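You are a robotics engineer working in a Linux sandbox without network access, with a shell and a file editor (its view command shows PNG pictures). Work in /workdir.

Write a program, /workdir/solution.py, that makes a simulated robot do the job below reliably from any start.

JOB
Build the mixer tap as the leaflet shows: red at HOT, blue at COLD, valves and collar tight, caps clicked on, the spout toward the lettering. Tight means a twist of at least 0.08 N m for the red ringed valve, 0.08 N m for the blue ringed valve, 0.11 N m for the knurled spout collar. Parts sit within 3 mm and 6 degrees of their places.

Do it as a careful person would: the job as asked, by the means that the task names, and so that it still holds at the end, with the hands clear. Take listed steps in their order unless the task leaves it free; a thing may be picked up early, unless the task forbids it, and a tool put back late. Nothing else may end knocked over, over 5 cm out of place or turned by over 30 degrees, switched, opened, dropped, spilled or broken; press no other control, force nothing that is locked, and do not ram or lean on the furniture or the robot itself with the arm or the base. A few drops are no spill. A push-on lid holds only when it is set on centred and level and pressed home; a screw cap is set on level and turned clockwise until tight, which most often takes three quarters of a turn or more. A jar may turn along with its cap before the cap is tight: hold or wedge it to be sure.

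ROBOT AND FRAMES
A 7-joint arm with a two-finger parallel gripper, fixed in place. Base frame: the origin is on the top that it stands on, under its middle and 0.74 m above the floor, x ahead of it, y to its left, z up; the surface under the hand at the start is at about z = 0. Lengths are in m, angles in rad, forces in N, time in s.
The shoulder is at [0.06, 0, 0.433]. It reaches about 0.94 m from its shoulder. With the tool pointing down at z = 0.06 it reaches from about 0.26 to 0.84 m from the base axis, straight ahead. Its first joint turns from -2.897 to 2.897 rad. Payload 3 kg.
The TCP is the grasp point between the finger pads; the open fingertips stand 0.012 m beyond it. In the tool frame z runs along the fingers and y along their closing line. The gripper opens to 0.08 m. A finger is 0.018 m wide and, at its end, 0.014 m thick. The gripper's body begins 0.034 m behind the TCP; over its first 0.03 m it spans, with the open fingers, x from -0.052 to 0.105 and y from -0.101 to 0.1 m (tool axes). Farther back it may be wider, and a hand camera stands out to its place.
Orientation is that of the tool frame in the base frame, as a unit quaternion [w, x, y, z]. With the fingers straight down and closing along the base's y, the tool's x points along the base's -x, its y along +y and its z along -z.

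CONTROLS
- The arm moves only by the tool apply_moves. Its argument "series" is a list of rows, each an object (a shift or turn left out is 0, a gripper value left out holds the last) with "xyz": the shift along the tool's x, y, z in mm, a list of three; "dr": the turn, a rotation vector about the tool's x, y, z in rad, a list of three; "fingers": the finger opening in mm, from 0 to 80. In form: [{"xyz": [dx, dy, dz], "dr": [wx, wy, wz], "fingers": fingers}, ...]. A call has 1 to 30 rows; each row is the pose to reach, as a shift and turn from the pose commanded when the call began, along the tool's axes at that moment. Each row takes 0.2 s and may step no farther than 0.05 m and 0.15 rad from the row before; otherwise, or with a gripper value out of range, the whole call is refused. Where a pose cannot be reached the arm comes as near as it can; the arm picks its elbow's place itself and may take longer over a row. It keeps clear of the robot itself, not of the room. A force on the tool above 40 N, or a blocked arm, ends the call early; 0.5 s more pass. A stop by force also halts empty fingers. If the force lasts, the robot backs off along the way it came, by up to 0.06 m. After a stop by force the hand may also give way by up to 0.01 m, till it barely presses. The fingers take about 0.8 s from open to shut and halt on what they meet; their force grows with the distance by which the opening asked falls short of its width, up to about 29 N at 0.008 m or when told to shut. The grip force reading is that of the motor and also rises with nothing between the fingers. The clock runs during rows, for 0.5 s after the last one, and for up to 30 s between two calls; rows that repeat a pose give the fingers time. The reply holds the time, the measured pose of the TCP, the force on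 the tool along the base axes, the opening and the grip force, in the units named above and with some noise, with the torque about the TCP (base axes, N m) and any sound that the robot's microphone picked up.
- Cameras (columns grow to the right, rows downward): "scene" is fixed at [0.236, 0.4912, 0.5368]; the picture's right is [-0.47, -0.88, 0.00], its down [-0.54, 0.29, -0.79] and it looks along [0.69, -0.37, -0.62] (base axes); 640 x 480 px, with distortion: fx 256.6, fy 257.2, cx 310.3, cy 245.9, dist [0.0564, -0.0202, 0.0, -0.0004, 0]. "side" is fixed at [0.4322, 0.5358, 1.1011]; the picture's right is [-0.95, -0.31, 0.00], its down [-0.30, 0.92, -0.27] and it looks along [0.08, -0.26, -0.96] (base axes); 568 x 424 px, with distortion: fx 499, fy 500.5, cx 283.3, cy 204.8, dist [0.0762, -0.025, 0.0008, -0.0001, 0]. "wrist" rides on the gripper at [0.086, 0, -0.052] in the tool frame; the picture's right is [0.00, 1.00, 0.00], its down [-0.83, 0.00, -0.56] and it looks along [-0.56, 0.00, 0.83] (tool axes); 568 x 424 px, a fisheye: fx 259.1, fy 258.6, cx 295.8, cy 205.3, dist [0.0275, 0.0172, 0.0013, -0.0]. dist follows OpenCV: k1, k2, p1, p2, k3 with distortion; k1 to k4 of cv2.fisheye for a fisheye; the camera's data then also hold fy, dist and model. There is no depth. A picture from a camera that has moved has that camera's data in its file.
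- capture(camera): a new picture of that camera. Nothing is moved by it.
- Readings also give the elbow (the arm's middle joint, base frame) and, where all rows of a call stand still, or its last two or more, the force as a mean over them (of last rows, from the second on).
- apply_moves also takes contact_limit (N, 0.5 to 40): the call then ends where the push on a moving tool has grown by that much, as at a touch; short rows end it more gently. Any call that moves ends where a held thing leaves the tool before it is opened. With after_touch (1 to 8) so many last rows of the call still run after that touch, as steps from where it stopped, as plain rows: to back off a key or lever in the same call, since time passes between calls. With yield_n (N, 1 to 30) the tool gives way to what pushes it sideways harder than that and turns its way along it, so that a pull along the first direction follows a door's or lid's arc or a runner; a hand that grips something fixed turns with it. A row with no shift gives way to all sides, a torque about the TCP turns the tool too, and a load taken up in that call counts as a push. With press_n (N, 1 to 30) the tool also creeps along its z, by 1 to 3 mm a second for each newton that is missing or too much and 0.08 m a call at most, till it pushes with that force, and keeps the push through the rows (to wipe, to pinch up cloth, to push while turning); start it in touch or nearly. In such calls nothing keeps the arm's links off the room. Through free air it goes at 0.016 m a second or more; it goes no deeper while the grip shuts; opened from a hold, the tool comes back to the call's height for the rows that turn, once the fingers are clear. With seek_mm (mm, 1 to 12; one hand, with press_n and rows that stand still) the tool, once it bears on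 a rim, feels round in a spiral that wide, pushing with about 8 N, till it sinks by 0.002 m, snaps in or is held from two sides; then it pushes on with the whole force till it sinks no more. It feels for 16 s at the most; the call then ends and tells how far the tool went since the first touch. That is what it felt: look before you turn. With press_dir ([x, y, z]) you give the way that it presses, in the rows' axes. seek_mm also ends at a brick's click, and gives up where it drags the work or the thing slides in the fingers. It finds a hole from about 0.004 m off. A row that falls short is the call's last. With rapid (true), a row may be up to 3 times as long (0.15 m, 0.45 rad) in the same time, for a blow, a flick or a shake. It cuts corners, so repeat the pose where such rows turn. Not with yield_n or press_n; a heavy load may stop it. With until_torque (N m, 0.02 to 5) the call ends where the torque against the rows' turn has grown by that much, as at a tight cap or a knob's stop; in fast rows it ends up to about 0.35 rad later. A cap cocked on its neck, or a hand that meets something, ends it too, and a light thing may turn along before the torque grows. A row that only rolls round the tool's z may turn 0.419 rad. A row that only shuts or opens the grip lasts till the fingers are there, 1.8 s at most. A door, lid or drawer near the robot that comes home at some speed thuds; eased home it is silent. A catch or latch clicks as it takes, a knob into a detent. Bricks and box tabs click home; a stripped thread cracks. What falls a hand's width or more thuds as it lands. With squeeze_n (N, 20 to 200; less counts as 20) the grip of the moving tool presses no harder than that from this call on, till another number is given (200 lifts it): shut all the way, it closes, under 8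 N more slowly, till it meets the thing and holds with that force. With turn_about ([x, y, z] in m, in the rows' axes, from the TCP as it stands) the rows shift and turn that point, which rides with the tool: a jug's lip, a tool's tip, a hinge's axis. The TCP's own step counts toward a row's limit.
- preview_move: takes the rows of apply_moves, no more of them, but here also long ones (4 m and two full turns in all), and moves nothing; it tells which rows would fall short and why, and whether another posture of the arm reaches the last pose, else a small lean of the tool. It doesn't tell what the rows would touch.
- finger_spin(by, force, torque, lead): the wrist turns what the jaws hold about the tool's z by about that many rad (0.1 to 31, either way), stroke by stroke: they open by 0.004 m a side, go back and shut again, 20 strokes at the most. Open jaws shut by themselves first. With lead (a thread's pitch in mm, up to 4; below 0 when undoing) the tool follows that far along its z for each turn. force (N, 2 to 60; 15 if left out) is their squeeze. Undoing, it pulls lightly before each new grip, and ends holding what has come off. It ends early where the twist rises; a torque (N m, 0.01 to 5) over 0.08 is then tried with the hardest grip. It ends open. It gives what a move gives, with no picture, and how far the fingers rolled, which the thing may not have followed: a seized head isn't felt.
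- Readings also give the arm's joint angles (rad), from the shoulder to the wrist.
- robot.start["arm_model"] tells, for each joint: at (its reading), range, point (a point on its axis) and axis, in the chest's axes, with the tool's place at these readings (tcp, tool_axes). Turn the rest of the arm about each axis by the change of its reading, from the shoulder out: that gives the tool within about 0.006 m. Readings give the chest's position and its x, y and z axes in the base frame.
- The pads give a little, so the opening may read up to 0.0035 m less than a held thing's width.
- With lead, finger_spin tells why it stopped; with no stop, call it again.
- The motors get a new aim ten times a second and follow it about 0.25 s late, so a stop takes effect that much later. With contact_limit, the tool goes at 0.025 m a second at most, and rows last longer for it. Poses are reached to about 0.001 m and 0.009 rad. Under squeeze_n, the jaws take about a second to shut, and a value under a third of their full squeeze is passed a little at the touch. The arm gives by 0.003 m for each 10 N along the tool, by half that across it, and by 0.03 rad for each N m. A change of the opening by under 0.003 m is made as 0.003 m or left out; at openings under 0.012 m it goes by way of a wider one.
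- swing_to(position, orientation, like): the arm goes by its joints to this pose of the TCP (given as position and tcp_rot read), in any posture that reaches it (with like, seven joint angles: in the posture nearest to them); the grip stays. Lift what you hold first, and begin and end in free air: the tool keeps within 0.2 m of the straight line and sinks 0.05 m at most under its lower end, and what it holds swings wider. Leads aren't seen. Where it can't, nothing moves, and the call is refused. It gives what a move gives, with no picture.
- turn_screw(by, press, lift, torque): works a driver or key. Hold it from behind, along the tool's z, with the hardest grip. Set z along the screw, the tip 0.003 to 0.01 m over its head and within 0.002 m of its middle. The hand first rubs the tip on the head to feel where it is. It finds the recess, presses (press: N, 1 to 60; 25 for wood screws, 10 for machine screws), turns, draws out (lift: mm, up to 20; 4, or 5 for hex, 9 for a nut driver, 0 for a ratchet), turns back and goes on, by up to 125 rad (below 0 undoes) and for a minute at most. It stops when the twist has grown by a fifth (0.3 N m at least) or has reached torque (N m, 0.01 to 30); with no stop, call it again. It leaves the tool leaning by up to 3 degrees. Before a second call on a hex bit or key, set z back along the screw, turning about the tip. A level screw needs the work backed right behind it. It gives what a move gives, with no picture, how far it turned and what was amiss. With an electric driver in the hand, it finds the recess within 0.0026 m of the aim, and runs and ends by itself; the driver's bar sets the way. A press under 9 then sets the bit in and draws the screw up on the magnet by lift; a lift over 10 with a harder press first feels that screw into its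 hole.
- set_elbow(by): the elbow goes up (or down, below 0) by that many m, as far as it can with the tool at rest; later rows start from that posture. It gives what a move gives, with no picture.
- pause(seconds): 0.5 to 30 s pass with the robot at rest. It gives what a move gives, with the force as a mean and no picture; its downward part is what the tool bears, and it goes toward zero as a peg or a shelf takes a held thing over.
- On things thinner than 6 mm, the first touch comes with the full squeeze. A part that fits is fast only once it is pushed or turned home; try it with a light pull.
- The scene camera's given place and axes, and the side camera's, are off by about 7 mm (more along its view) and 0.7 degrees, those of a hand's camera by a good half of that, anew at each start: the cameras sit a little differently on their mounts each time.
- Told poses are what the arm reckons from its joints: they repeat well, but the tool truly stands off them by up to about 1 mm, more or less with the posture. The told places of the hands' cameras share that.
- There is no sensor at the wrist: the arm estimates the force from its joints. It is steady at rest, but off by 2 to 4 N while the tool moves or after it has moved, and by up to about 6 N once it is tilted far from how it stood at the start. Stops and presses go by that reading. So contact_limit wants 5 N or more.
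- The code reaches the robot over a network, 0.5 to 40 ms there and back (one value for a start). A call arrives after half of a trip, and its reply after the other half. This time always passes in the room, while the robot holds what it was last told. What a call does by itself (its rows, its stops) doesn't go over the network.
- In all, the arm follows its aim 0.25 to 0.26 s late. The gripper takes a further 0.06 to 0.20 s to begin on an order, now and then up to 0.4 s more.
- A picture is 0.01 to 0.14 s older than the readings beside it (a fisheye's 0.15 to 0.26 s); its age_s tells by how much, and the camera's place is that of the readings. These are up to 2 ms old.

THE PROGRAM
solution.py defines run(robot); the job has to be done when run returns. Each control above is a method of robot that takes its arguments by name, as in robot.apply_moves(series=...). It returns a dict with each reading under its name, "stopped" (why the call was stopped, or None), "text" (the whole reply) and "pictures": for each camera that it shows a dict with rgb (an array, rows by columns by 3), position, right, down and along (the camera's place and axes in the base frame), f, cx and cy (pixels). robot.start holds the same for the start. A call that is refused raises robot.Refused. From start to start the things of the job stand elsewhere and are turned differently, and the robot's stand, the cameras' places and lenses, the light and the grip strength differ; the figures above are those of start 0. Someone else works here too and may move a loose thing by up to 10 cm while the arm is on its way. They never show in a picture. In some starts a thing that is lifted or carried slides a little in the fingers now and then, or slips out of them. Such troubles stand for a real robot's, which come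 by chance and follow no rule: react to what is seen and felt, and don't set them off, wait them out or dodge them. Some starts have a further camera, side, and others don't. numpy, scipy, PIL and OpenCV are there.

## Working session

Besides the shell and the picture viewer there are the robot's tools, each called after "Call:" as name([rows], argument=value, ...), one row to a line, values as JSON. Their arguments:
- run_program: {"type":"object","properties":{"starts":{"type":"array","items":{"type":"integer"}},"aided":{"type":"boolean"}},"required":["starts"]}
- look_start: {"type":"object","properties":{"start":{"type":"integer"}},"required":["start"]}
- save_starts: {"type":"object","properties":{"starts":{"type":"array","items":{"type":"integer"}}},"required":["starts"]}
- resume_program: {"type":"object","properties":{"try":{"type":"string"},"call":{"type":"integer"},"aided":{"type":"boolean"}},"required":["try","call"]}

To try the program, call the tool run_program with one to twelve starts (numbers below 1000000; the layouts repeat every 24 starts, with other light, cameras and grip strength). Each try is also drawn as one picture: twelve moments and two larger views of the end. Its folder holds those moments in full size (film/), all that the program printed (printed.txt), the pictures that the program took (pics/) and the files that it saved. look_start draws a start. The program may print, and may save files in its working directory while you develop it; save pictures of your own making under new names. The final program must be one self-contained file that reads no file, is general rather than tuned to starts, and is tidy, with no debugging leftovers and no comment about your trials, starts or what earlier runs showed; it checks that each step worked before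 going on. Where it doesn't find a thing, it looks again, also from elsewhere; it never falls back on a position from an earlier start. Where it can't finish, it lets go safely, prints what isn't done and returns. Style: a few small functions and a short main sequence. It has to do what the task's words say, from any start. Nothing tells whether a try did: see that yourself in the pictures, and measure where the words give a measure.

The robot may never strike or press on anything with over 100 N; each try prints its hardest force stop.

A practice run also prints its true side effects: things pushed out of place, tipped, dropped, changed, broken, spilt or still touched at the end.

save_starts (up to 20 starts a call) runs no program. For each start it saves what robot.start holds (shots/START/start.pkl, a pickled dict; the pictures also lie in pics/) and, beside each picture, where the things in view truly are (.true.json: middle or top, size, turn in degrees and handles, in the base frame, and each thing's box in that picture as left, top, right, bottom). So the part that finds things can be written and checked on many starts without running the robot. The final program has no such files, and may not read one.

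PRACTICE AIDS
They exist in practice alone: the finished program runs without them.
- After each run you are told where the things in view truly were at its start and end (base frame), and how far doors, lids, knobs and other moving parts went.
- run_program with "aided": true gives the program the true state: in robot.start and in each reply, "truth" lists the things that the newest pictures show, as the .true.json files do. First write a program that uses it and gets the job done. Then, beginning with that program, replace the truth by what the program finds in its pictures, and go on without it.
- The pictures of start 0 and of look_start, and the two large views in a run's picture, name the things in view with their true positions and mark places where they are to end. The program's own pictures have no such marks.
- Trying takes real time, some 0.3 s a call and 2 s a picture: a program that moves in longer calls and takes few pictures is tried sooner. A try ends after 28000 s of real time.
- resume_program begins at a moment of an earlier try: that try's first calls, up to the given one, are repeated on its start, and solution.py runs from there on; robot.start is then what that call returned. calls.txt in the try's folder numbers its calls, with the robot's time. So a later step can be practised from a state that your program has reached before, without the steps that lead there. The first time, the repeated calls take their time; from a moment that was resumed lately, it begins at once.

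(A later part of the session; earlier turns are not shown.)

Call:
run_program(starts=[14,6], aided=true)

```text
start 14: the program ran to its end; ended at 943 s after 563 calls; force stops 0; side effects: spout collar is still touched; picture: runs/022_start14/film.png
truly, at the start (base frame, m): valve shroud middle [0.323, 0.242, 0.012], turned 112.0 degrees; cross handle middle [0.084, 0.324, 0.009], turned 13.0 degrees; valve shroud middle [0.44, 0.314, 0.012], turned -21.0 degrees; cross handle middle [0.537, 0.676, 0.009], turned -151.0 degrees; spout bush middle [0.411, 0.375, 0.02], turned -160.0 degrees; swan neck spout middle [0.397, 0.687, 0.106], turned 135.0 degrees; red ringed valve middle [0.246, 0.468, 0.011], turned 129.0 degrees; red handle cap middle [0.254, 0.222, 0.007], turned 161.0 degrees; blue ringed valve middle [0.285, 0.639, 0.011], turned 128.0 degrees; blue handle cap middle [0.474, 0.622, 0.007], turned 160.0 degrees; knurled spout collar middle [0.649, 0.497, 0.014], turned -38.0 degrees; leaflet middle [-0.019, 0.557, 0.133], turned 44.0 degrees
truly, at the end (base frame, m): valve shroud middle [0.276, 0.374, 0.086], turned 128.0 degrees; cross handle middle [0.276, 0.375, 0.107], turned -46.0 degrees; valve shroud middle [0.403, 0.502, 0.086], turned 9.0 degrees; cross handle middle [0.403, 0.502, 0.107], turned -137.0 degrees; spout bush middle [0.411, 0.375, 0.02], turned -160.0 degrees; swan neck spout middle [0.397, 0.687, 0.106], turned 135.0 degrees; red ringed valve middle [0.276, 0.375, 0.089], turned 45.0 degrees; red handle cap middle [0.276, 0.375, 0.123], turned 176.0 degrees; blue ringed valve middle [0.403, 0.502, 0.089], turned -106.0 degrees; blue handle cap middle [0.403, 0.502, 0.123], turned 145.0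 degrees; knurled spout collar middle [0.453, 0.267, 0.014], turned -39.0 degrees
solution.py:1204: RuntimeWarning: invalid value encountered in arccos
  print("DBG grip", thing.kind.name, round(arm.width, 1), reach.grasp.width, "cost", round(reach.cost, 1), "tilt", round(np.degrees(np.arccos(-arm.tool[2, 2]))), np.round(arm.joints, 1))
    ~~~~~~~~~^^^^^^^^^^^^^
  File "solution.py", line 1204, in take
                                                                                                                     ~~~~~^^^^^^^^^^^^^^^^^^^^^^^^^^^^^^^^^^^^^^^^
ValueError: cannot convert float NaN to integer | cpu 124

start 6: the program ran to its end; ended at 103 s after 59 calls; force stops 0; side effects: cold valve is still touched; picture: runs/022_start6/film.png
truly, at the start (base frame, m): valve shroud middle [0.405, 0.422, 0.012], turned -67.0 degrees; cross handle middle [0.728, 0.254, 0.009], turned -144.0 degrees; valve shroud middle [0.288, -0.028, 0.012], turned 125.0 degrees; cross handle middle [0.353, 0.221, 0.009], turned 129.0 degrees; spout bush middle [0.786, 0.437, 0.02], turned -52.0 degrees; swan neck spout middle [0.452, -0.121, 0.106], turned -45.0 degrees; red ringed valve middle [0.646, 0.116, 0.011], turned 81.0 degrees; red handle cap middle [0.762, 0.37, 0.007], turned -35.0 degrees; blue ringed valve middle [0.545, 0.037, 0.011], turned -63.0 degrees; blue handle cap middle [0.378, -0.072, 0.007], turned 106.0 degrees; knurled spout collar middle [0.299, -0.187, 0.014], turned -61.0 degrees; leaflet middle [0.789, -0.073, 0.133], turned -137.0 degrees
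truly, at the end (base frame, m): valve shroud middle [0.405, 0.422, 0.012], turned -67.0 degrees; cross handle middle [0.728, 0.254, 0.009], turned -144.0 degrees; valve shroud middle [0.288, -0.028, 0.012], turned 125.0 degrees; cross handle middle [0.353, 0.221, 0.009], turned 129.0 degrees; spout bush middle [0.786, 0.437, 0.02], turned -52.0 degrees; swan neck spout middle [0.452, -0.121, 0.106], turned -45.0 degrees; red ringed valve middle [0.646, 0.116, 0.011], turned 81.0 degrees; red handle cap middle [0.762, 0.37, 0.007], turned -35.0 degrees; blue ringed valve middle [0.545, 0.034, 0.071], turned -45.0 degrees; blue handle cap middle [0.378, -0.072, 0.007], turned 106.0 degrees; knurled spout collar middle [0.299, -0.187, 0.014], turned -61.0 degrees; leaflet middle [0.789, -0.073, 0.133], turned -137.0 degrees
Trying again: there is no room to put the blue valve down
Stopped: there is no room to put the blue valve down. Not done: blue valve at COLD, red valve at HOT, shroud at HOT, shroud at COLD, handle at HOT, handle at COLD, red cap at HOT, blue cap at COLD, bush, collar, spout | cpu 29
```

```bash
cd /workdir && sed 's/DBG //' runs/022_start14/log.txt | cut -c1-150 | head -175; sed 's/DBG //' runs/022_start6/log.txt | cut -c1-250
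```

```text
[0][1][2][3][4][5][6][7][8][9][10][11]new bush [414. 374.  20.] 0.73; blue cap [476. 621.   8.] 0.67; red cap [256. 219.   8.] 0.65; shroud [442. 312.
== red valve at HOT 72.8
[12]new red valve [219. 447.  26.] 0.30;
[13]gone red valve [219. 448.  25.] 0.18
found red valve 0.56 [243. 462.  10.]
plan inf 3.5
[14]refit red valve 0.55 [ 0.7 -0.9  0. ]
grip red valve 68.5 69 cost 3.5 tilt 0 [ 0.7  0.9  0.3  2.1 -1.   0.3 -0.5]
[15]hand 0.57 [-1.2  0.   0.7] [ 0.2  0.1 -0.1]
[16]hand 0.59 [-1.8  0.1  0.8] [ 0.7  0.6 -0.7]
[17]found red valve 0.61 [568. 387.  11.]
plan 2.3 0.2
[18]refit red valve 0.67 [0.2 0.  0. ]
grip red valve 22.9 24 cost 2.3 tilt 12 [ 0.2  1.1  0.4  1.7 -0.6  0.3 -0.7]
[19]hand 0.66 [ 0.2 -0.5 -0.3] [0.1 0.2 0.4]
[20]hand 0.62 [-0.3  0.3  2.2] [0.  0.1 0.2]
aim [0.5 1.  0.8]
foot [ 0.5  0.4 -1.3] tilt 78 [ 1.1  1.   0.4  1.9 -1.1  1.8 -0.1]
[21]hand 0.66 [-0.1 -0.1  0.2] [-0.   0.1 -0.2]
[22]aim [ 0.3  0.6 -0.1]
spin 1.7 17.977 7 clock: 222.3
position: [0.2766, 0.3755, 0.0908]
tcp_rot: [0.0, 0.686, 0.728, 0.0]
contact_force: [0.6, -0.6, -1.3]
mean force: [0.01, -0.9, -1.16]
torque: [0.18, 0.19, 0.21]
width: 0.0325
grip_force: 0.1
joint angles: [1.415, 0.531, -0.229, 2.491, 0.717, 0.175, 2.018]
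elbow: [0.1141, 0.2228, 0.665]
chest position: [0.0001, -0.0001, 0.4331]
chest axes: [[1.0, 0.0, 0.0], [0.0, 1.0, 0.0], [0.0, 0.0, 1.0]]
fingers rolled: 17.977
strokes: 7 54.3 [ 1.4  0.5 -0.2  2.5  0.7  0.2  2. ]
spin 1.7 0.82 2 the twist at the wrist rose to the torque asked for 54.0 [ 0.8  0.5  0.2  2.5 -0.6  0.1 -0.3]
[23]aim [ 0.1  0.6 -0.2]
height -0.5 0.66
== blue valve at COLD 247.5
[24]new handle [156. 671.  11.] 0.29;
found blue valve 0.54 [281. 634.  10.]
plan inf 5.2
[25]refit blue valve 0.54 [ 0.8 -1.8  0. ]
grip blue valve 79.7 69 cost 5.2 tilt 15 [ 1.1  1.1  0.3  1.3 -0.6  0.9 -0.5]
Trying again: the fingers did not get round the blue valve
== blue valve at COLD 265.6
[26]found blue valve 0.57 [280. 634.  10.]
plan inf 2.6
[27]refit blue valve 0.56 [ 0.9 -1.9  0. ]
grip blue valve 68.5 69 cost 2.6 tilt 15 [ 1.1  1.2  0.2  1.3 -0.6  0.9 -0.6]
[28]hand 0.64 [-1.5  0.5  0.9] [ 0.5 -0.2 -1.1]
[29]hand 0.63 [-0.5 -0.2 -0.8] [ 0.7  0.  -0.7]
[30]found blue valve 0.62 [572. 387.  10.]
plan 2.2 0.2
[31]refit blue valve 0.69 [ 0.4  0.3 -0. ]
grip blue valve 23.0 24 cost 2.2 tilt 12 [ 0.2  1.1  0.3  1.8 -0.4  0.3 -0.8]
[32]hand 0.67 [-0.1 -0.5  0.4] [0.  0.1 0.2]
[33]hand 0.67 [-0.3  0.7 -0.3] [-0.  -0.2 -0. ]
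aim [ 0.1 -0.7  0.1]
foot [-0.2  0.5 -1.1] tilt 79 [0.4 1.4 0.5 1.  0.5 1.7 0.8]
[34]hand 0.65 [ 0.1 -0.2  0.9] [0.  1.1 0. ]
[35]aim [ 0.2  0.  -0.2]
spin 1.6 17.628 7 clock: 419.6
position: [0.4038, 0.5015, 0.0917]
tcp_rot: [0.002, 0.648, 0.762, -0.004]
contact_force: [0.0, 0.5, -0.3]
mean force: [-0.18, 0.38, -0.67]
torque: [0.01, 0.16, 0.12]
width: 0.0354
grip_force: 0.1
joint angles: [1.306, 0.798, -0.319, 1.904, 0.461, 0.52, 2.08]
elbow: [0.1589, 0.2639, 0.598]
chest position: [0.0001, -0.0001, 0.4331]
chest axes: [[1.0, 0.0, 0.0], [0.0, 1.0, 0.0], [0.0, 0.0, 1.0]]
fingers rolled: 17.628
strokes: 7 55.2 [ 1.3  0.8 -0.3  1.9  0.5  0.5  2.1]
spin 1.6 1.518 3 the twist at the wrist rose to the torque asked for 54.1 [ 0.8  0.8  0.2  1.9 -0.3  0.5 -0.1]
[36]aim [-0.   0.1 -0.3]
height -0.5 0.65
== shroud at HOT 446.3
[37]found shroud 0.77 [324. 241.  13.]
plan 2.0 inf
[38]refit shroud 0.69 [0.2 0.5 0. ]
grip shroud 39.0 40 cost 2.0 tilt 0 [ 0.8  0.7 -0.1  2.6 -0.2 -0.2  0.1]
[39]hand 0.64 [ 0.4 -0.3  1.2] [0.  4.7 0. ]
[40]hand 0.53 [0.  0.1 0.9] [-0.   0.7  0. ]
aim [ 0.1  1.  -0.2]
foot [ 0.3  0.8 -0.5] tilt 5 [ 1.   0.5 -0.   2.6 -0.4 -0.   0.4]
[41]hand 0.52 [-0.7 -0.2  0.1] [-0.   1.6  0. ]
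[42]aim [-0.1  0.8 -0.2]
height 1.0 0.64
== shroud at COLD 487.4
[43]found shroud 0.75 [441. 313.  13.]
plan 2.0 inf
[44]refit shroud 0.57 [0.1 0.1 0. ]
grip shroud 39.4 40 cost 2.0 tilt 0 [ 0.7  0.8 -0.   2.2  0.1  0.1  0.9]
[45]hand 0.64 [-0.1 -0.1  2.2] [ 0.1  5.4 -0. ]
[46]hand 0.6 [ 0.3 -0.   0.2] [ 0.1  0.4 -0. ]
aim [ 0.2 -0.  -0.4]
foot [ 1.6  0.1 11.4] tilt 6 [ 1.   0.7 -0.   2.  -0.2  0.3  0.9]
[47]hand 0.56 [ 0.6 -0.1 -1.2] [-0.1  0.1  0. ]
[48]hand 0.62 [ 0.3  0.2 -0.5] [ 0.1  0.1 -0. ]
aim [ 0.2  0.1 -0.6]
foot [0.7 0.6 1. ] tilt 7 [ 1.   0.7 -0.   2.  -0.2  0.3  0.9]
[49]hand 0.52 [ 0.3 -0.3  0.2] [-0.3  1.5  0. ]
[50]aim [ 0.5 -0.1 -0.6]
height 0.5 0.53
== handle at HOT 537.8
[51]found handle 0.61 [ 86. 324.  11.]
plan 0.3 inf
[52]refit handle 0.6 [-0.8  0.   0. ]
grip handle 28.5 29 cost 0.3 tilt 10 [ 1.3  0.7  0.1  2.6 -0.4 -0.   0.7]
[53]hand 0.55 [ 0.7 -0.4  0.1] [-0.   0.6  0.1]
[54]hand 0.57 [-0.4  0.7 -0.3] [-0.1  0.   0.3]
aim [-0.5  1.   0.4]
foot [-0.2  0.4  0.6] tilt 10 [0.7 0.4 0.3 2.5 0.1 0.3 0.9]
[55]hand 0.55 [ 0.7 -0.2  0. ] [ 0.4  0.3 -0.2]
[56]aim [-0.6  1.1  0.5]
height 0.0 0.5
== handle at COLD 569.4
[57]found handle 0.68 [537. 674.  11.]
plan inf inf
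slide plan 4.5
[58]refit handle 0.58 [ 1.1 -2.   0. ]
slid [ 49.2 -49.3  -3.1] [ 49.5 -49.5   0. ]
[59]gone handle [588. 622.  11.] 0.0
new handle [554. 661.  11.] 0.52;
found handle 0.0 [588. 622.  11.]
[60]found handle 0.68 [554. 661.  11.]
plan 5.0 inf
[61]refit handle 0.6 [-1.   0.5  0. ]
grip handle 23.8 29 cost 5.0 tilt 25 [ 0.7  1.6  0.4  0.7 -0.3  0.5 -0.4]
[62]hand 0.56 [-0.5 -0.   0.8] [-0.1 -0.4 -0. ]
[63]hand 0.49 [ 0.  -0.5  0.4] [-0.1  0.1  0.1]
aim [ 0.   0.5 -0.4]
foot [ 0.8  0.3 -0.2] tilt 25 [ 0.4  0.8  0.4  2.1 -0.4 -0.  -0.5]
[64]hand 0.35 [12.  -0.   2.4] [-0.1 18.3  0. ]
[65]aim [ 0.   0.3 -0.2]
height 0.0 0.5
== blue cap at COLD 640.5
[66]found blue cap 0.75 [475. 620.   8.]
plan 0.4 inf
[67]refit blue cap 0.8 [ 0.6 -0.2  0. ]
grip blue cap 20.0 21 cost 0.4 tilt 0 [ 0.8  1.3  0.3  1.  -0.4  0.8 -0.7]
[68]hand 0.7 [-0.5 -0.3  0.4] [-0.   0.2  0. ]
[69]hand 0.7 [-0.4 -0.1  0.2] [0. 0. 0.]
aim [-0.1 -0.1  0. ]
foot [-0.2  0.3 -0.7] tilt 1 [ 0.7  0.7  0.3  2.  -0.3  0.5 -0.4]
[70]hand 0.7 [ 0.  -0.1 -0.2] [0.  0.1 0. ]
heard snap 116.2
[71]aim [0.1 0.  0.4]
height 0.0 0.76
== red cap at HOT 678.8
[72]found red cap 0.8 [256. 221.   8.]
plan 0.3 inf
[73]refit red cap 0.79 [-0.2  0.2  0. ]
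grip red cap 20.0 21 cost 0.3 tilt 10 [ 0.8  0.7 -0.   2.7 -0.3 -0.1  0.3]
[74]hand 0.67 [-0.7 -0.2  1.3] [ 0.  -0.1  0. ]
[75]hand 0.67 [ 0.1 -0.4 -0.3] [ 0.1 -0.1  0. ]
aim [-0.   0.8  0.3]
foot [ 0.3  0.2 -1. ] tilt 10 [ 0.7  0.4  0.3  2.5 -0.3  0.5  0.2]
[76]hand 0.68 [ 0.4  0.2 -0.4] [0.1 0.3 0. ]
heard snap 116.6
[77]aim [-0.2  1.   0.5]
height 0.0 0.75
== bush 713.2
[78]found bush 0.84 [413. 374.  20.]
plan inf inf
[79][80]refit collar 0.66 [0.2 0.6 0. ]
grip collar 41.3 42 cost 0.2 tilt 10 [ 0.8  1.3 -0.1  1.  -0.1  0.7  1.1]
[81]hand 0.64 [-0.4  0.1  0.4] [ 0.2 -0.4 -0. ]
[82]hand 0.64 [-0.1 -0.2  0.1] [ 0.  -0.1 -0. ]
[83]found bush 0.85 [412. 374.  20.]
plan inf inf
[84][85]refit collar 0.68 [0.2 0.7 0. ]
grip collar 41.1 42 cost 0.0 tilt 0 [ 0.6  0.7 -0.   2.4  0.1 -0.   1.1]
[0][1][2][3][4][5][6][7][8][9][10]new red cap [762. 371.   8.] 0.72; blue cap [378. -71.   8.] 0.70; shroud [405. 423.  13.] 0.66; shroud [288. -27.  13.] 0.64; handle [352. 221.  11.] 0.61; handle [728. 255.  11.] 0.59; collar [ 299. -186.   14.] 0.
== blue valve at COLD 68.3
[11]found blue valve 0.63 [551.  41.  10.]
plan inf inf
slide plan 2.8
[12]refit blue valve 0.5 [-0.3  0.5  0. ]
slid [ 0.1 -0.4  0.4] [-0.2 -0.1  0. ]
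[13]found blue valve 0.53 [551.  41.  10.]
plan inf 1.4
[14]refit blue valve 0.54 [-0.7  0.2  0. ]
grip blue valve 68.8 69 cost 1.4 tilt 0 [-0.2  0.8  0.2  2.2 -0.7  0.2 -1.7]
[15]hand 0.6 [ 2.2  1.4 -1. ] [-0.5  0.1  0.3]
Trying again: there is no room to put the blue valve down
Stopped: there is no room to put the blue valve down. Not done: blue valve at COLD, red valve at HOT, shroud at HOT, shroud at COLD, handle at HOT, handle at COLD, red cap at HOT, blue cap at COLD, bush, collar, spout
```

```bash
cd /workdir && wc -l src/*.py && cat src/build.sh && cat tmp/cross.txt | tail -30
```

```text
  156 src/a_geo.py
  174 src/b_model.py
  204 src/c_arm.py
  120 src/d_plan.py
  141 src/e_eyes.py
  173 src/e_pic.py
  154 src/e_see.py
  315 src/f_job.py
   54 src/x_aided.py
   19 src/x_collect.py
   31 src/x_rec.py
 1541 total
#!/bin/bash
cd /workdir/src
case $1 in
 aided) cat a_geo.py b_model.py c_arm.py d_plan.py x_aided.py f_job.py x_rec.py > ../solution.py;;
 dev) cat a_geo.py b_model.py c_arm.py d_plan.py e_pic.py e_see.py e_eyes.py f_job.py x_rec.py > ../solution.py;;
 final) cat a_geo.py b_model.py c_arm.py d_plan.py e_pic.py e_see.py e_eyes.py f_job.py | grep -v 'print("DBG' > ../solution.py;;
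esac
python3 -m py_compile ../solution.py && wc -l ../solution.py
16,18 0 b:take 3.9 r:take 4.1
21,19 4 r:take 2.6 b:tslide 9.1[-42.  17.]0.4t21 b:take 5.3
6,20 1 r:take 4.6 b:take 2.4
9,21 1 r:take 1.5 b:take 1.6
9,22 0 b:take 2.1 r:take 5.0
18,23 0 r:take 1.5 b:take 1.9
15,0 0 r:take 3.2 b:take 3.4
16,1 3 r:tslide 7.3[-11.   5.]-0.2t15 r:take 3.4 b:tslide 6.3[-70.  -0.]-0.4t0 b:take 1.9
12,2 7 r:tslide 4.3[ 5. 11.]0.4t0 r:take 2.9 b:tslide 14.4[-8.  8.]0.0t15 b:tslide 7.9[-12.   0.]0.0t0 b:take 5.7
18,3 1 b:take 2.6 r:tslide 4.8[-71.  71.]0.2t15 r:take 2.8
1,4 2 r:take 5.4 b:tslide 4.6[-18.  18.]0.4t0 b:take 2.0
15,5 0 r:take 1.4 b:take 1.6
7,6 3 r:tslide 5.8[-11.  -4.]0.4t0 r:take 4.4 b:tslide 5.3[11. -5.]0.2t0 b:take 4.1
23,7 2 r:take 2.5 b:take 5.3
12,8 2 r:tslide 2.5[-100.    0.]0.0t0 r:take 1.4 b:tslide 2.5[11.  4.]-0.4t0 b:take 1.4
13,9 2 b:take 3.7 r:tslide 2.5[-70.  -0.]0.4t0 r:take 1.4
21,10 2 b:take 2.5 r:tslide 3.6[8. 8.]0.4t0 r:take 2.5
5,11 1 r:tslide 2.8[-100.    0.]0.0t0 r:take 1.8 b:take 5.6
11,12 1 b:take 2.3 r:tslide 3.0[-100.    0.]-0.4t0 r:take 1.8
17,13 0 r:take 2.7 b:take 3.4
22,14 12 r:take 3.1 b:tslide 23.8[-5. 11.]0.2t21 b:tslide 6.8[-70.   0.]0.0t15 b:take 3.0
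21,15 1 b:take 2.5 r:take 2.6
23,16 1 r:take 4.4 STUCK
11,17 1 b:take 0.6 r:take 2.5
2,18 1 b:take 3.8 r:take 2.6
14,19 2 r:take 3.1 b:tslide 3.9[71. 71.]0.4t0 b:take 2.5
21,20 1 r:take 4.8 b:take 2.6
16,21 0 r:take 1.5 b:take 1.9
3,22 0 b:take 2.1 r:take 4.9
5,23 0 r:take 1.4 b:take 1.7
```

```bash
cd /workdir && cat src/a_geo.py src/b_model.py
```

```text
"""Builds the mixer tap. Lengths are in mm and angles in rad; poses are 4x4 matrices."""
import functools
import itertools
from dataclasses import dataclass, field

import cv2
import numpy as np
from numpy.linalg import inv, norm
from scipy.spatial.transform import Rotation


class Trouble(Exception):
    """A step did not go as it should; it may be tried again."""


class Slipped(Trouble):
    """The held thing is gone from the fingers."""


# ---------------------------------------------------------------- poses and solids

UP = np.array([0.0, 0.0, 1.0])


def pose(shift=(0, 0, 0), turn=(0, 0, 0)):
    """Poses from shifts and rotation vectors, one or many."""
    shift, turn = np.broadcast_arrays(np.array(shift, float), np.array(turn, float))
    frame = np.tile(np.eye(4), shift.shape[:-1] + (1, 1))
    frame[..., :3, :3] = Rotation.from_rotvec(np.array(turn).reshape(-1, 3)).as_matrix().reshape(shift.shape + (3,))
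    frame[..., :3, 3] = shift
    return frame


def spin(angle):
    return pose(turn=np.multiply.outer(angle, UP))


def lift(height):
    return pose(np.multiply.outer(height, UP))


def spins(count):
    return spin(np.arange(count) * 2 * np.pi / count)


def turn_of(frame):
    return Rotation.from_matrix(frame[..., :3, :3]).as_rotvec()


def apply(frame, points):
    return points @ np.swapaxes(frame[..., :3, :3], -1, -2) + frame[..., None, :3, 3]


def pointing(origin, z, x=(0.02, 0.01, 1)):
    """The pose at origin with its z along z and its x as near to x as can be."""
    z = np.array(z) / norm(z)
    y = np.cross(z, x) / norm(np.cross(z, x))
    return np.vstack([np.column_stack([np.cross(y, z), y, z, origin]), [0, 0, 0, 1]])


def grid(*axes):
    return np.array(list(itertools.product(*axes)), float)


def box(x0, x1, y0, y1, z0, z1):
    """A solid is a list of pieces: (pose of the middle, half sizes, round about z)."""
    low, high = np.array([x0, y0, z0], float), np.array([x1, y1, z1], float)
    return [(pose((low + high) / 2), abs(high - low) / 2, False)]


def rod(start, end, radius):
    start, end = np.array(start, float), np.array(end, float)
    return [(pointing((start + end) / 2, end - start), np.array([radius, radius, norm(end - start) / 2]), True)]


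def drum(radius, z0, z1, x=0, y=0):
    return rod((x, y, z0), (x, y, z1), radius)


def moved(frame, solid):
    return [(frame @ middle, half, is_round) for middle, half, is_round in solid]


def distance(solid, points, far=40.0):
    """Signed distance of points from a solid, cut off at far."""
    flat = points.reshape(-1, 3).T.astype(np.float32)
    least = np.full(flat.shape[1], far, np.float32)
    for middle, half, is_round in solid:
        reach = abs(middle[:3, :3]) @ half + far
        near = np.flatnonzero(flat[2] < middle[2, 3] + reach[2])
        for axis in (0, 1):
            near = near[abs(flat[axis, near] - np.float32(middle[axis, 3])) < reach[axis]]
        local = middle[:3, :3].T @ (flat[:, near] - middle[:3, 3:])
        out = abs(local) - half[:, None]
        if is_round:
            out = np.array([np.hypot(local[0], local[1]) - half[0], out[2]])
        least[near] = np.minimum(least[near], norm(np.maximum(out, 0), axis=0) + np.minimum(out.max(0), 0))
    return least.reshape(points.shape[:-1])


def hidden(solid, points, eye):
    """Which points a solid hides from an eye."""
    covered = np.zeros(len(points), bool)
    low, high = np.minimum(points.min(0), eye), np.maximum(points.max(0), eye)
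    for middle, half, is_round in solid:
        if (abs(np.clip(middle[:3, 3], low, high) - middle[:3, 3]) > abs(middle[:3, :3]) @ half).any():
            continue
        start = (points - middle[:3, 3]) @ middle[:3, :3]
        step = (eye - points) @ middle[:3, :3] + 1e-9
        size = half - 0.3
        enter, leave = np.sort([(-size - start) / step, (size - start) / step], axis=0)
        if is_round:
            run = (step[:, :2] ** 2).sum(1)
            mid = -(start * step)[:, :2].sum(1) / run
            chord = np.sqrt(np.maximum(mid ** 2 - ((start[:, :2] ** 2).sum(1) - size[0] ** 2) / run, 0))
            enter[:, 0], leave[:, 0] = mid - chord, mid + chord
        covered |= np.maximum(enter.max(1), 0) < np.minimum(leave.min(1), 1)
    return covered


def skin(solid, spacing):
    """Points spread over a solid's surface."""
    points = []
    for middle, half, is_round in solid:
        cube = grid(*[np.linspace(-1, 1, int(np.ceil(2 * size / spacing)) + 1) for size in half])
        cube = cube[abs(cube).max(1) > 0.999]
        if is_round:
            cube[:, :2] *= (abs(cube[:, :2]).max(1) / (norm(cube[:, :2], axis=1) + 1e-9))[:, None]
        points.append(apply(middle, cube * half))
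    return np.vstack(points)


def circle(radius, height, x=0, y=0):
    """Lines are drawn as marks: a point and a second one just beside it along the line."""
    angle = np.linspace(0, 2 * np.pi, int(10 + 2 * radius), endpoint=False)[:, None] + [0, 0.01]
    return np.stack([x + radius * np.cos(angle), y + radius * np.sin(angle), height + 0 * angle], axis=-1)


def stroke(start, end, spacing=2.5):
    count = int(norm(np.subtract(end, start)) / spacing) + 1
    share = (np.arange(count)[:, None] + [0.5, 0.55]) / count
    return np.array(start) + share[..., None] * np.subtract(end, start)


def rectangle(x0, x1, y0, y1, height):
    corners = [(x0, y0, height), (x1, y0, height), (x1, y1, height), (x0, y1, height)]
    return np.vstack([stroke(corners[k - 1], corners[k], 6) for k in range(4)])


def flanks(r0, z0, r1, z1, eye):
    """The two lines in which an eye sees the sides of a cone about z end."""
    grazing = (r0 + (r1 - r0) * (eye[2] - z0) / (z1 - z0)) / (np.hypot(*eye[:2]) + 1e-9)
    if abs(grazing) >= 1:
        return np.empty((0, 2, 3))
    angles = np.arctan2(eye[1], eye[0]) + np.array([-1, 1]) * np.arccos(grazing)
    return np.vstack([stroke((r0 * c, r0 * s, z0), (r1 * c, r1 * s, z1)) for c, s in zip(np.cos(angles), np.sin(angles))])


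# ---------------------------------------------------------------- what the things are like

# The hand, in the tool frame. A finger is given from the face of its pad.
FINGER = box(-9, 9, 0, 14, -8, 12) + box(-10, 10, 2, 21, -18, -8) + box(-10.5, 10.5, 4, 26, -34, -18)
PALM = box(-21, 21, -101, 101, -46, -34) + box(-32, 32, -102, 102, -105, -46) + box(-52, -30, -16, 16, -84, -44)
CAMERA_CASE = box(69, 106, -17, 17, -86, -47) + box(30, 70, -12, 12, -105, -70)
CAMERA = pointing((86, 0, -52), (-0.5618, 0, 0.8272), (0, 1, 0))

# The robot's own plate, column and pole, in the base frame.
STAND = box(-201, 151, -131, 221, 72, 101) + drum(90, 100, 520, x=60) + drum(40, 100, 900, x=-170, y=180)

# The tap's frame: origin on the table under the middle port, x from HOT to COLD, y away from the lettering.
PLATE_TOP, RACK_TOP, PORT_TOP, NECK_TOP = 28.0, 36.0, 74.0, 78.6
HOT, COLD = -90.0, 90.0
DOTS = np.array([(-114, -48, PLATE_TOP), (66, -48, PLATE_TOP)])
RACK_HOLES = np.array([(-40, 135, 16), (30, 135, 16)])
SPOUT_HOLE = (160, 135, 4)
FIXTURE = (box(-160, 160, -70, 70, 0, PLATE_TOP) + box(-115, 115, -23, 23, PLATE_TOP, 50)
           + drum(20, 50, PORT_TOP, HOT) + drum(20, 50, PORT_TOP, COLD) + drum(16, 50, NECK_TOP)
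           + box(-70, 190, 110, 160, 0, RACK_TOP) + box(-182, 182, -11, 11, 0, 4) + box(-92, 212, 124, 146, 0, 4))
FIXTURE_LINES = np.vstack([rectangle(-160, 160, -70, 70, PLATE_TOP), rectangle(-70, 190, 110, 160, RACK_TOP),
                           circle(12.8, NECK_TOP), circle(16, NECK_TOP)]
                          + [circle(11, z, x, y) for x, y, z in DOTS]
                          + [circle(9.5, RACK_TOP, x, y) for x, y, _ in RACK_HOLES]
                          + [circle(radius, PORT_TOP, x) for radius in (10.6, 20) for x in (HOT, COLD)])
WALL = box(-900, 900, 440, 600, 0, 1200)

# The leaflet's frame: origin under the middle of its front edge, y backward.
LEAFLET_LEAN = pose(turn=(-0.468, 0, 0))
LEAFLET = moved(LEAFLET_LEAN, box(-212, 212, 0, 30, 0, 300)) + box(-212, 212, 100, 195, 0, 190)

GREEN, PLAIN, RED, BLUE, BRASS = range(5)


@dataclass(eq=False)
class Grasp:
    tool: np.ndarray              # the tool's pose in the part's frame
    width: float
    cost: float = 0.0


def leaning(degrees):
    """The hand pointing down a part's axis, but leaning by so much toward its camera."""
    return pose(turn=(0, np.radians(degrees), 0)) @ pose(turn=(np.pi, 0, 0))


def from_above(tips, width, cost=0.0, frame=np.eye(4)):
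    """Grasps across an upright part, with the fingertips at a height over its foot."""
    return [Grasp(frame @ lift(tips + 12 * np.cos(np.radians(lean)) + 9 * abs(np.sin(np.radians(lean)))) @ leaning(lean),
                  width, cost + (lean / 25) ** 2) for lean in (0, -10, 10, -18, 18, -25, 25, -32, 32, -40, -48)]


@dataclass(eq=False)
class Kind:
    """A kind of part, in its own frame: origin in the middle of its foot, z up its axis."""
    name: str
    profile: list                 # up the outside and in over the top: (radius, height, paint up to here)
    grasps: list                  # those with which it can be fitted
    holds: list = field(default_factory=list)     # further ones that only serve to move it
    tubes: list = field(default_factory=list)
    symmetry: int = 24

    def __post_init__(self):
        self.bands = [(*a[:2], *b) for a, b in zip(self.profile, self.profile[1:])]
        self.solid = sum((drum(min(r0, r1), z0, z1) for r0, z0, r1, z1, _ in self.bands if z1 > z0 + 1), self.tubes)
        self.points = skin(self.solid, 7)
        self.height = self.points[:, 2].max()
        slopes = np.array([np.arctan2(z1 - z0, r1 - r0) for r0, z0, r1, z1, _ in self.bands])
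        creases = np.concatenate([[True], abs(np.diff(slopes)) > 0.5, [True]])
        self.rings = np.vstack([circle(r, z) for (r, z, _), crease in zip(self.profile, creases) if crease and r > 0])
        patches = [(circle((r0 + r1) / 2, (z0 + z1) / 2)[::2, 0], slope, paint)
                   for (r0, z0, r1, z1, paint), slope in zip(self.bands, slopes) if paint is not None]
        self.dabs = np.vstack([points for points, _, _ in patches])
        self.normals = np.vstack([points * [1, 1, 0] / np.hypot(*points[0, :2]) * np.sin(slope) - UP * np.cos(slope)
                                  for points, slope, _ in patches])
        self.paints = np.concatenate([[paint] * len(points) for points, _, paint in patches])

    def lines(self, eye):
        """The marks of the edges that the part may show to an eye."""
        marks = [self.rings] + [flanks(r0, z0, r1, z1, eye) for r0, z0, r1, z1, _ in self.bands if z1 > z0 + 0.4]
        for middle, (radius, _, half), _ in self.tubes:
            marks.append(apply(middle, flanks(radius, -half, radius, half, apply(inv(middle), eye[None])[0])))
        return np.vstack(marks)


def valve_kind(name, paint):
    profile = [(7.2, 0, None), (8.7, 2, None), (8.7, 6, paint), (9, 6, None), (9, 20, BRASS), (11.3, 20, None),
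               (11.3, 33.5, BRASS), (8.3, 33.5, BRASS), (8.3, 38.2, paint), (4, 38.2, paint), (4, 54, BRASS),
               (3.7, 68.8, BRASS), (0, 68.8, None)]
    slanting = [Grasp(pose((5.8 * np.sign(lean), 0, 31)) @ leaning(lean), 24, (lean / 60) ** 2)
                for lean in (42, 48, 55, 65, 78, 90, -55, -65, -78, -90)]
    ends = [Grasp(pose((up, side, 34.5)) @ leaning(90) @ spin(turn + skew), 69, 1 + abs(side) / 4 + up / 10 + 10 * abs(skew))
            for up in (3, 5.5) for side in (0, -3.5, 3.5, -7, 7) for turn in (np.pi / 2, -np.pi / 2) for skew in (0, -0.15, 0.15)]
    sides = [Grasp(pose((3.5 + abs(lean) / 15, 0, height)) @ leaning(90 + lean) @ spin(turn + skew), width,
                   cost + (lean / 30) ** 2 + 8 * abs(skew))
             for height, width, cost in ((27, 24, 0), (10, 18, 1.5), (3, 18, 3), (50, 8, 2.5), (60, 8, 3))
             for lean in (0, -20, 20, -38, 38) for turn in (0, np.pi) for skew in (0, -0.2, 0.2)]
    return Kind(name, profile, from_above(24, 24) + slanting, ends + sides)


def cap_kind(name, paint):
    return Kind(name, [(10.5, 0, None), (10.5, 11.5, paint), (6, 13.5, paint), (0, 14, paint)],
                from_above(1.8, 21) + from_above(4.5, 21, 0.5))


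def spout_kind():
    path = [(0, 0, 36)] + [(56 + 56 * np.cos(a), 0, 139 + 55 * np.sin(a)) for a in np.linspace(np.pi, 0, 13)] + [(112, 0, 106)]
    return Kind("spout", [(10, 0, None), (10, 32, None), (13.5, 32, None), (13.5, 36, None), (10, 36, PLAIN)],
                from_above(179, 21, frame=pose((38, 0, 0), np.pi * UP)), tubes=sum((rod(a, b, 10) for a, b in zip(path, path[1:])), []),
                symmetry=1)


def handle_kind():
    arm = rod((12.5, 0, 12), (21, 0, 12), 3) + rod((21, 0, 12), (26.7, 0, 12), 4.5)
    diagonal = spin(np.pi / 4)
    return Kind("handle", [(12.5, 0, None), (12.5, 18, None), (5.7, 18, PLAIN)],
                from_above(2.5, 29, 0, diagonal) + from_above(5, 29, 0.5, diagonal) + from_above(4, 53.5, 2),
                tubes=sum((moved(quarter, arm) for quarter in spins(4)), []), symmetry=4)


RED_VALVE, BLUE_VALVE = VALVES = valve_kind("red valve", RED), valve_kind("blue valve", BLUE)
RED_CAP, BLUE_CAP = CAPS = cap_kind("red cap", RED), cap_kind("blue cap", BLUE)
HANDLE, SPOUT = handle_kind(), spout_kind()
SHROUD = Kind("shroud", [(20, 0, None), (20, 18.2, None), (14, 21.8, PLAIN), (4.5, 24, PLAIN)], from_above(4.5, 40))
BUSH = Kind("bush", [(12.5, 0, None), (12.5, 40, PLAIN), (10.1, 40, PLAIN)], from_above(29, 25))
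COLLAR = Kind("collar", [(21.1, 0, None), (21.1, 21.8, None), (17, 27, PLAIN), (11.5, 27, PLAIN)], from_above(10, 42))


@dataclass(eq=False)
class Thing:
    kind: Kind
    pose: np.ndarray
    fitted: bool = False
    score: float = 0.0            # how well it matched the pictures

    @property
    def lies(self):
        return abs(self.pose[2, 2]) < 0.97

    @property
    def solid(self):
        return moved(self.pose, self.kind.solid)

    @property
    def points(self):
        return apply(self.pose, self.kind.points)

    @property
    def middle(self):
        return self.points.mean(0)


class World:
    """What is known of the room."""

    def __init__(self):
        self.tap = self.leaflet = None
        self.things = []

    def furniture(self):
        solid = list(STAND)
        if self.tap is not None:
            solid += moved(self.tap, FIXTURE + WALL)
        if self.leaflet is not None:
            solid += moved(self.leaflet, LEAFLET)
        return solid

    def solid(self, *without):
        return sum((thing.solid for thing in self.things if thing not in without), self.furniture())

    def loose(self, kind):
        return [t for t in self.things if t.kind is kind and not t.fitted]
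```

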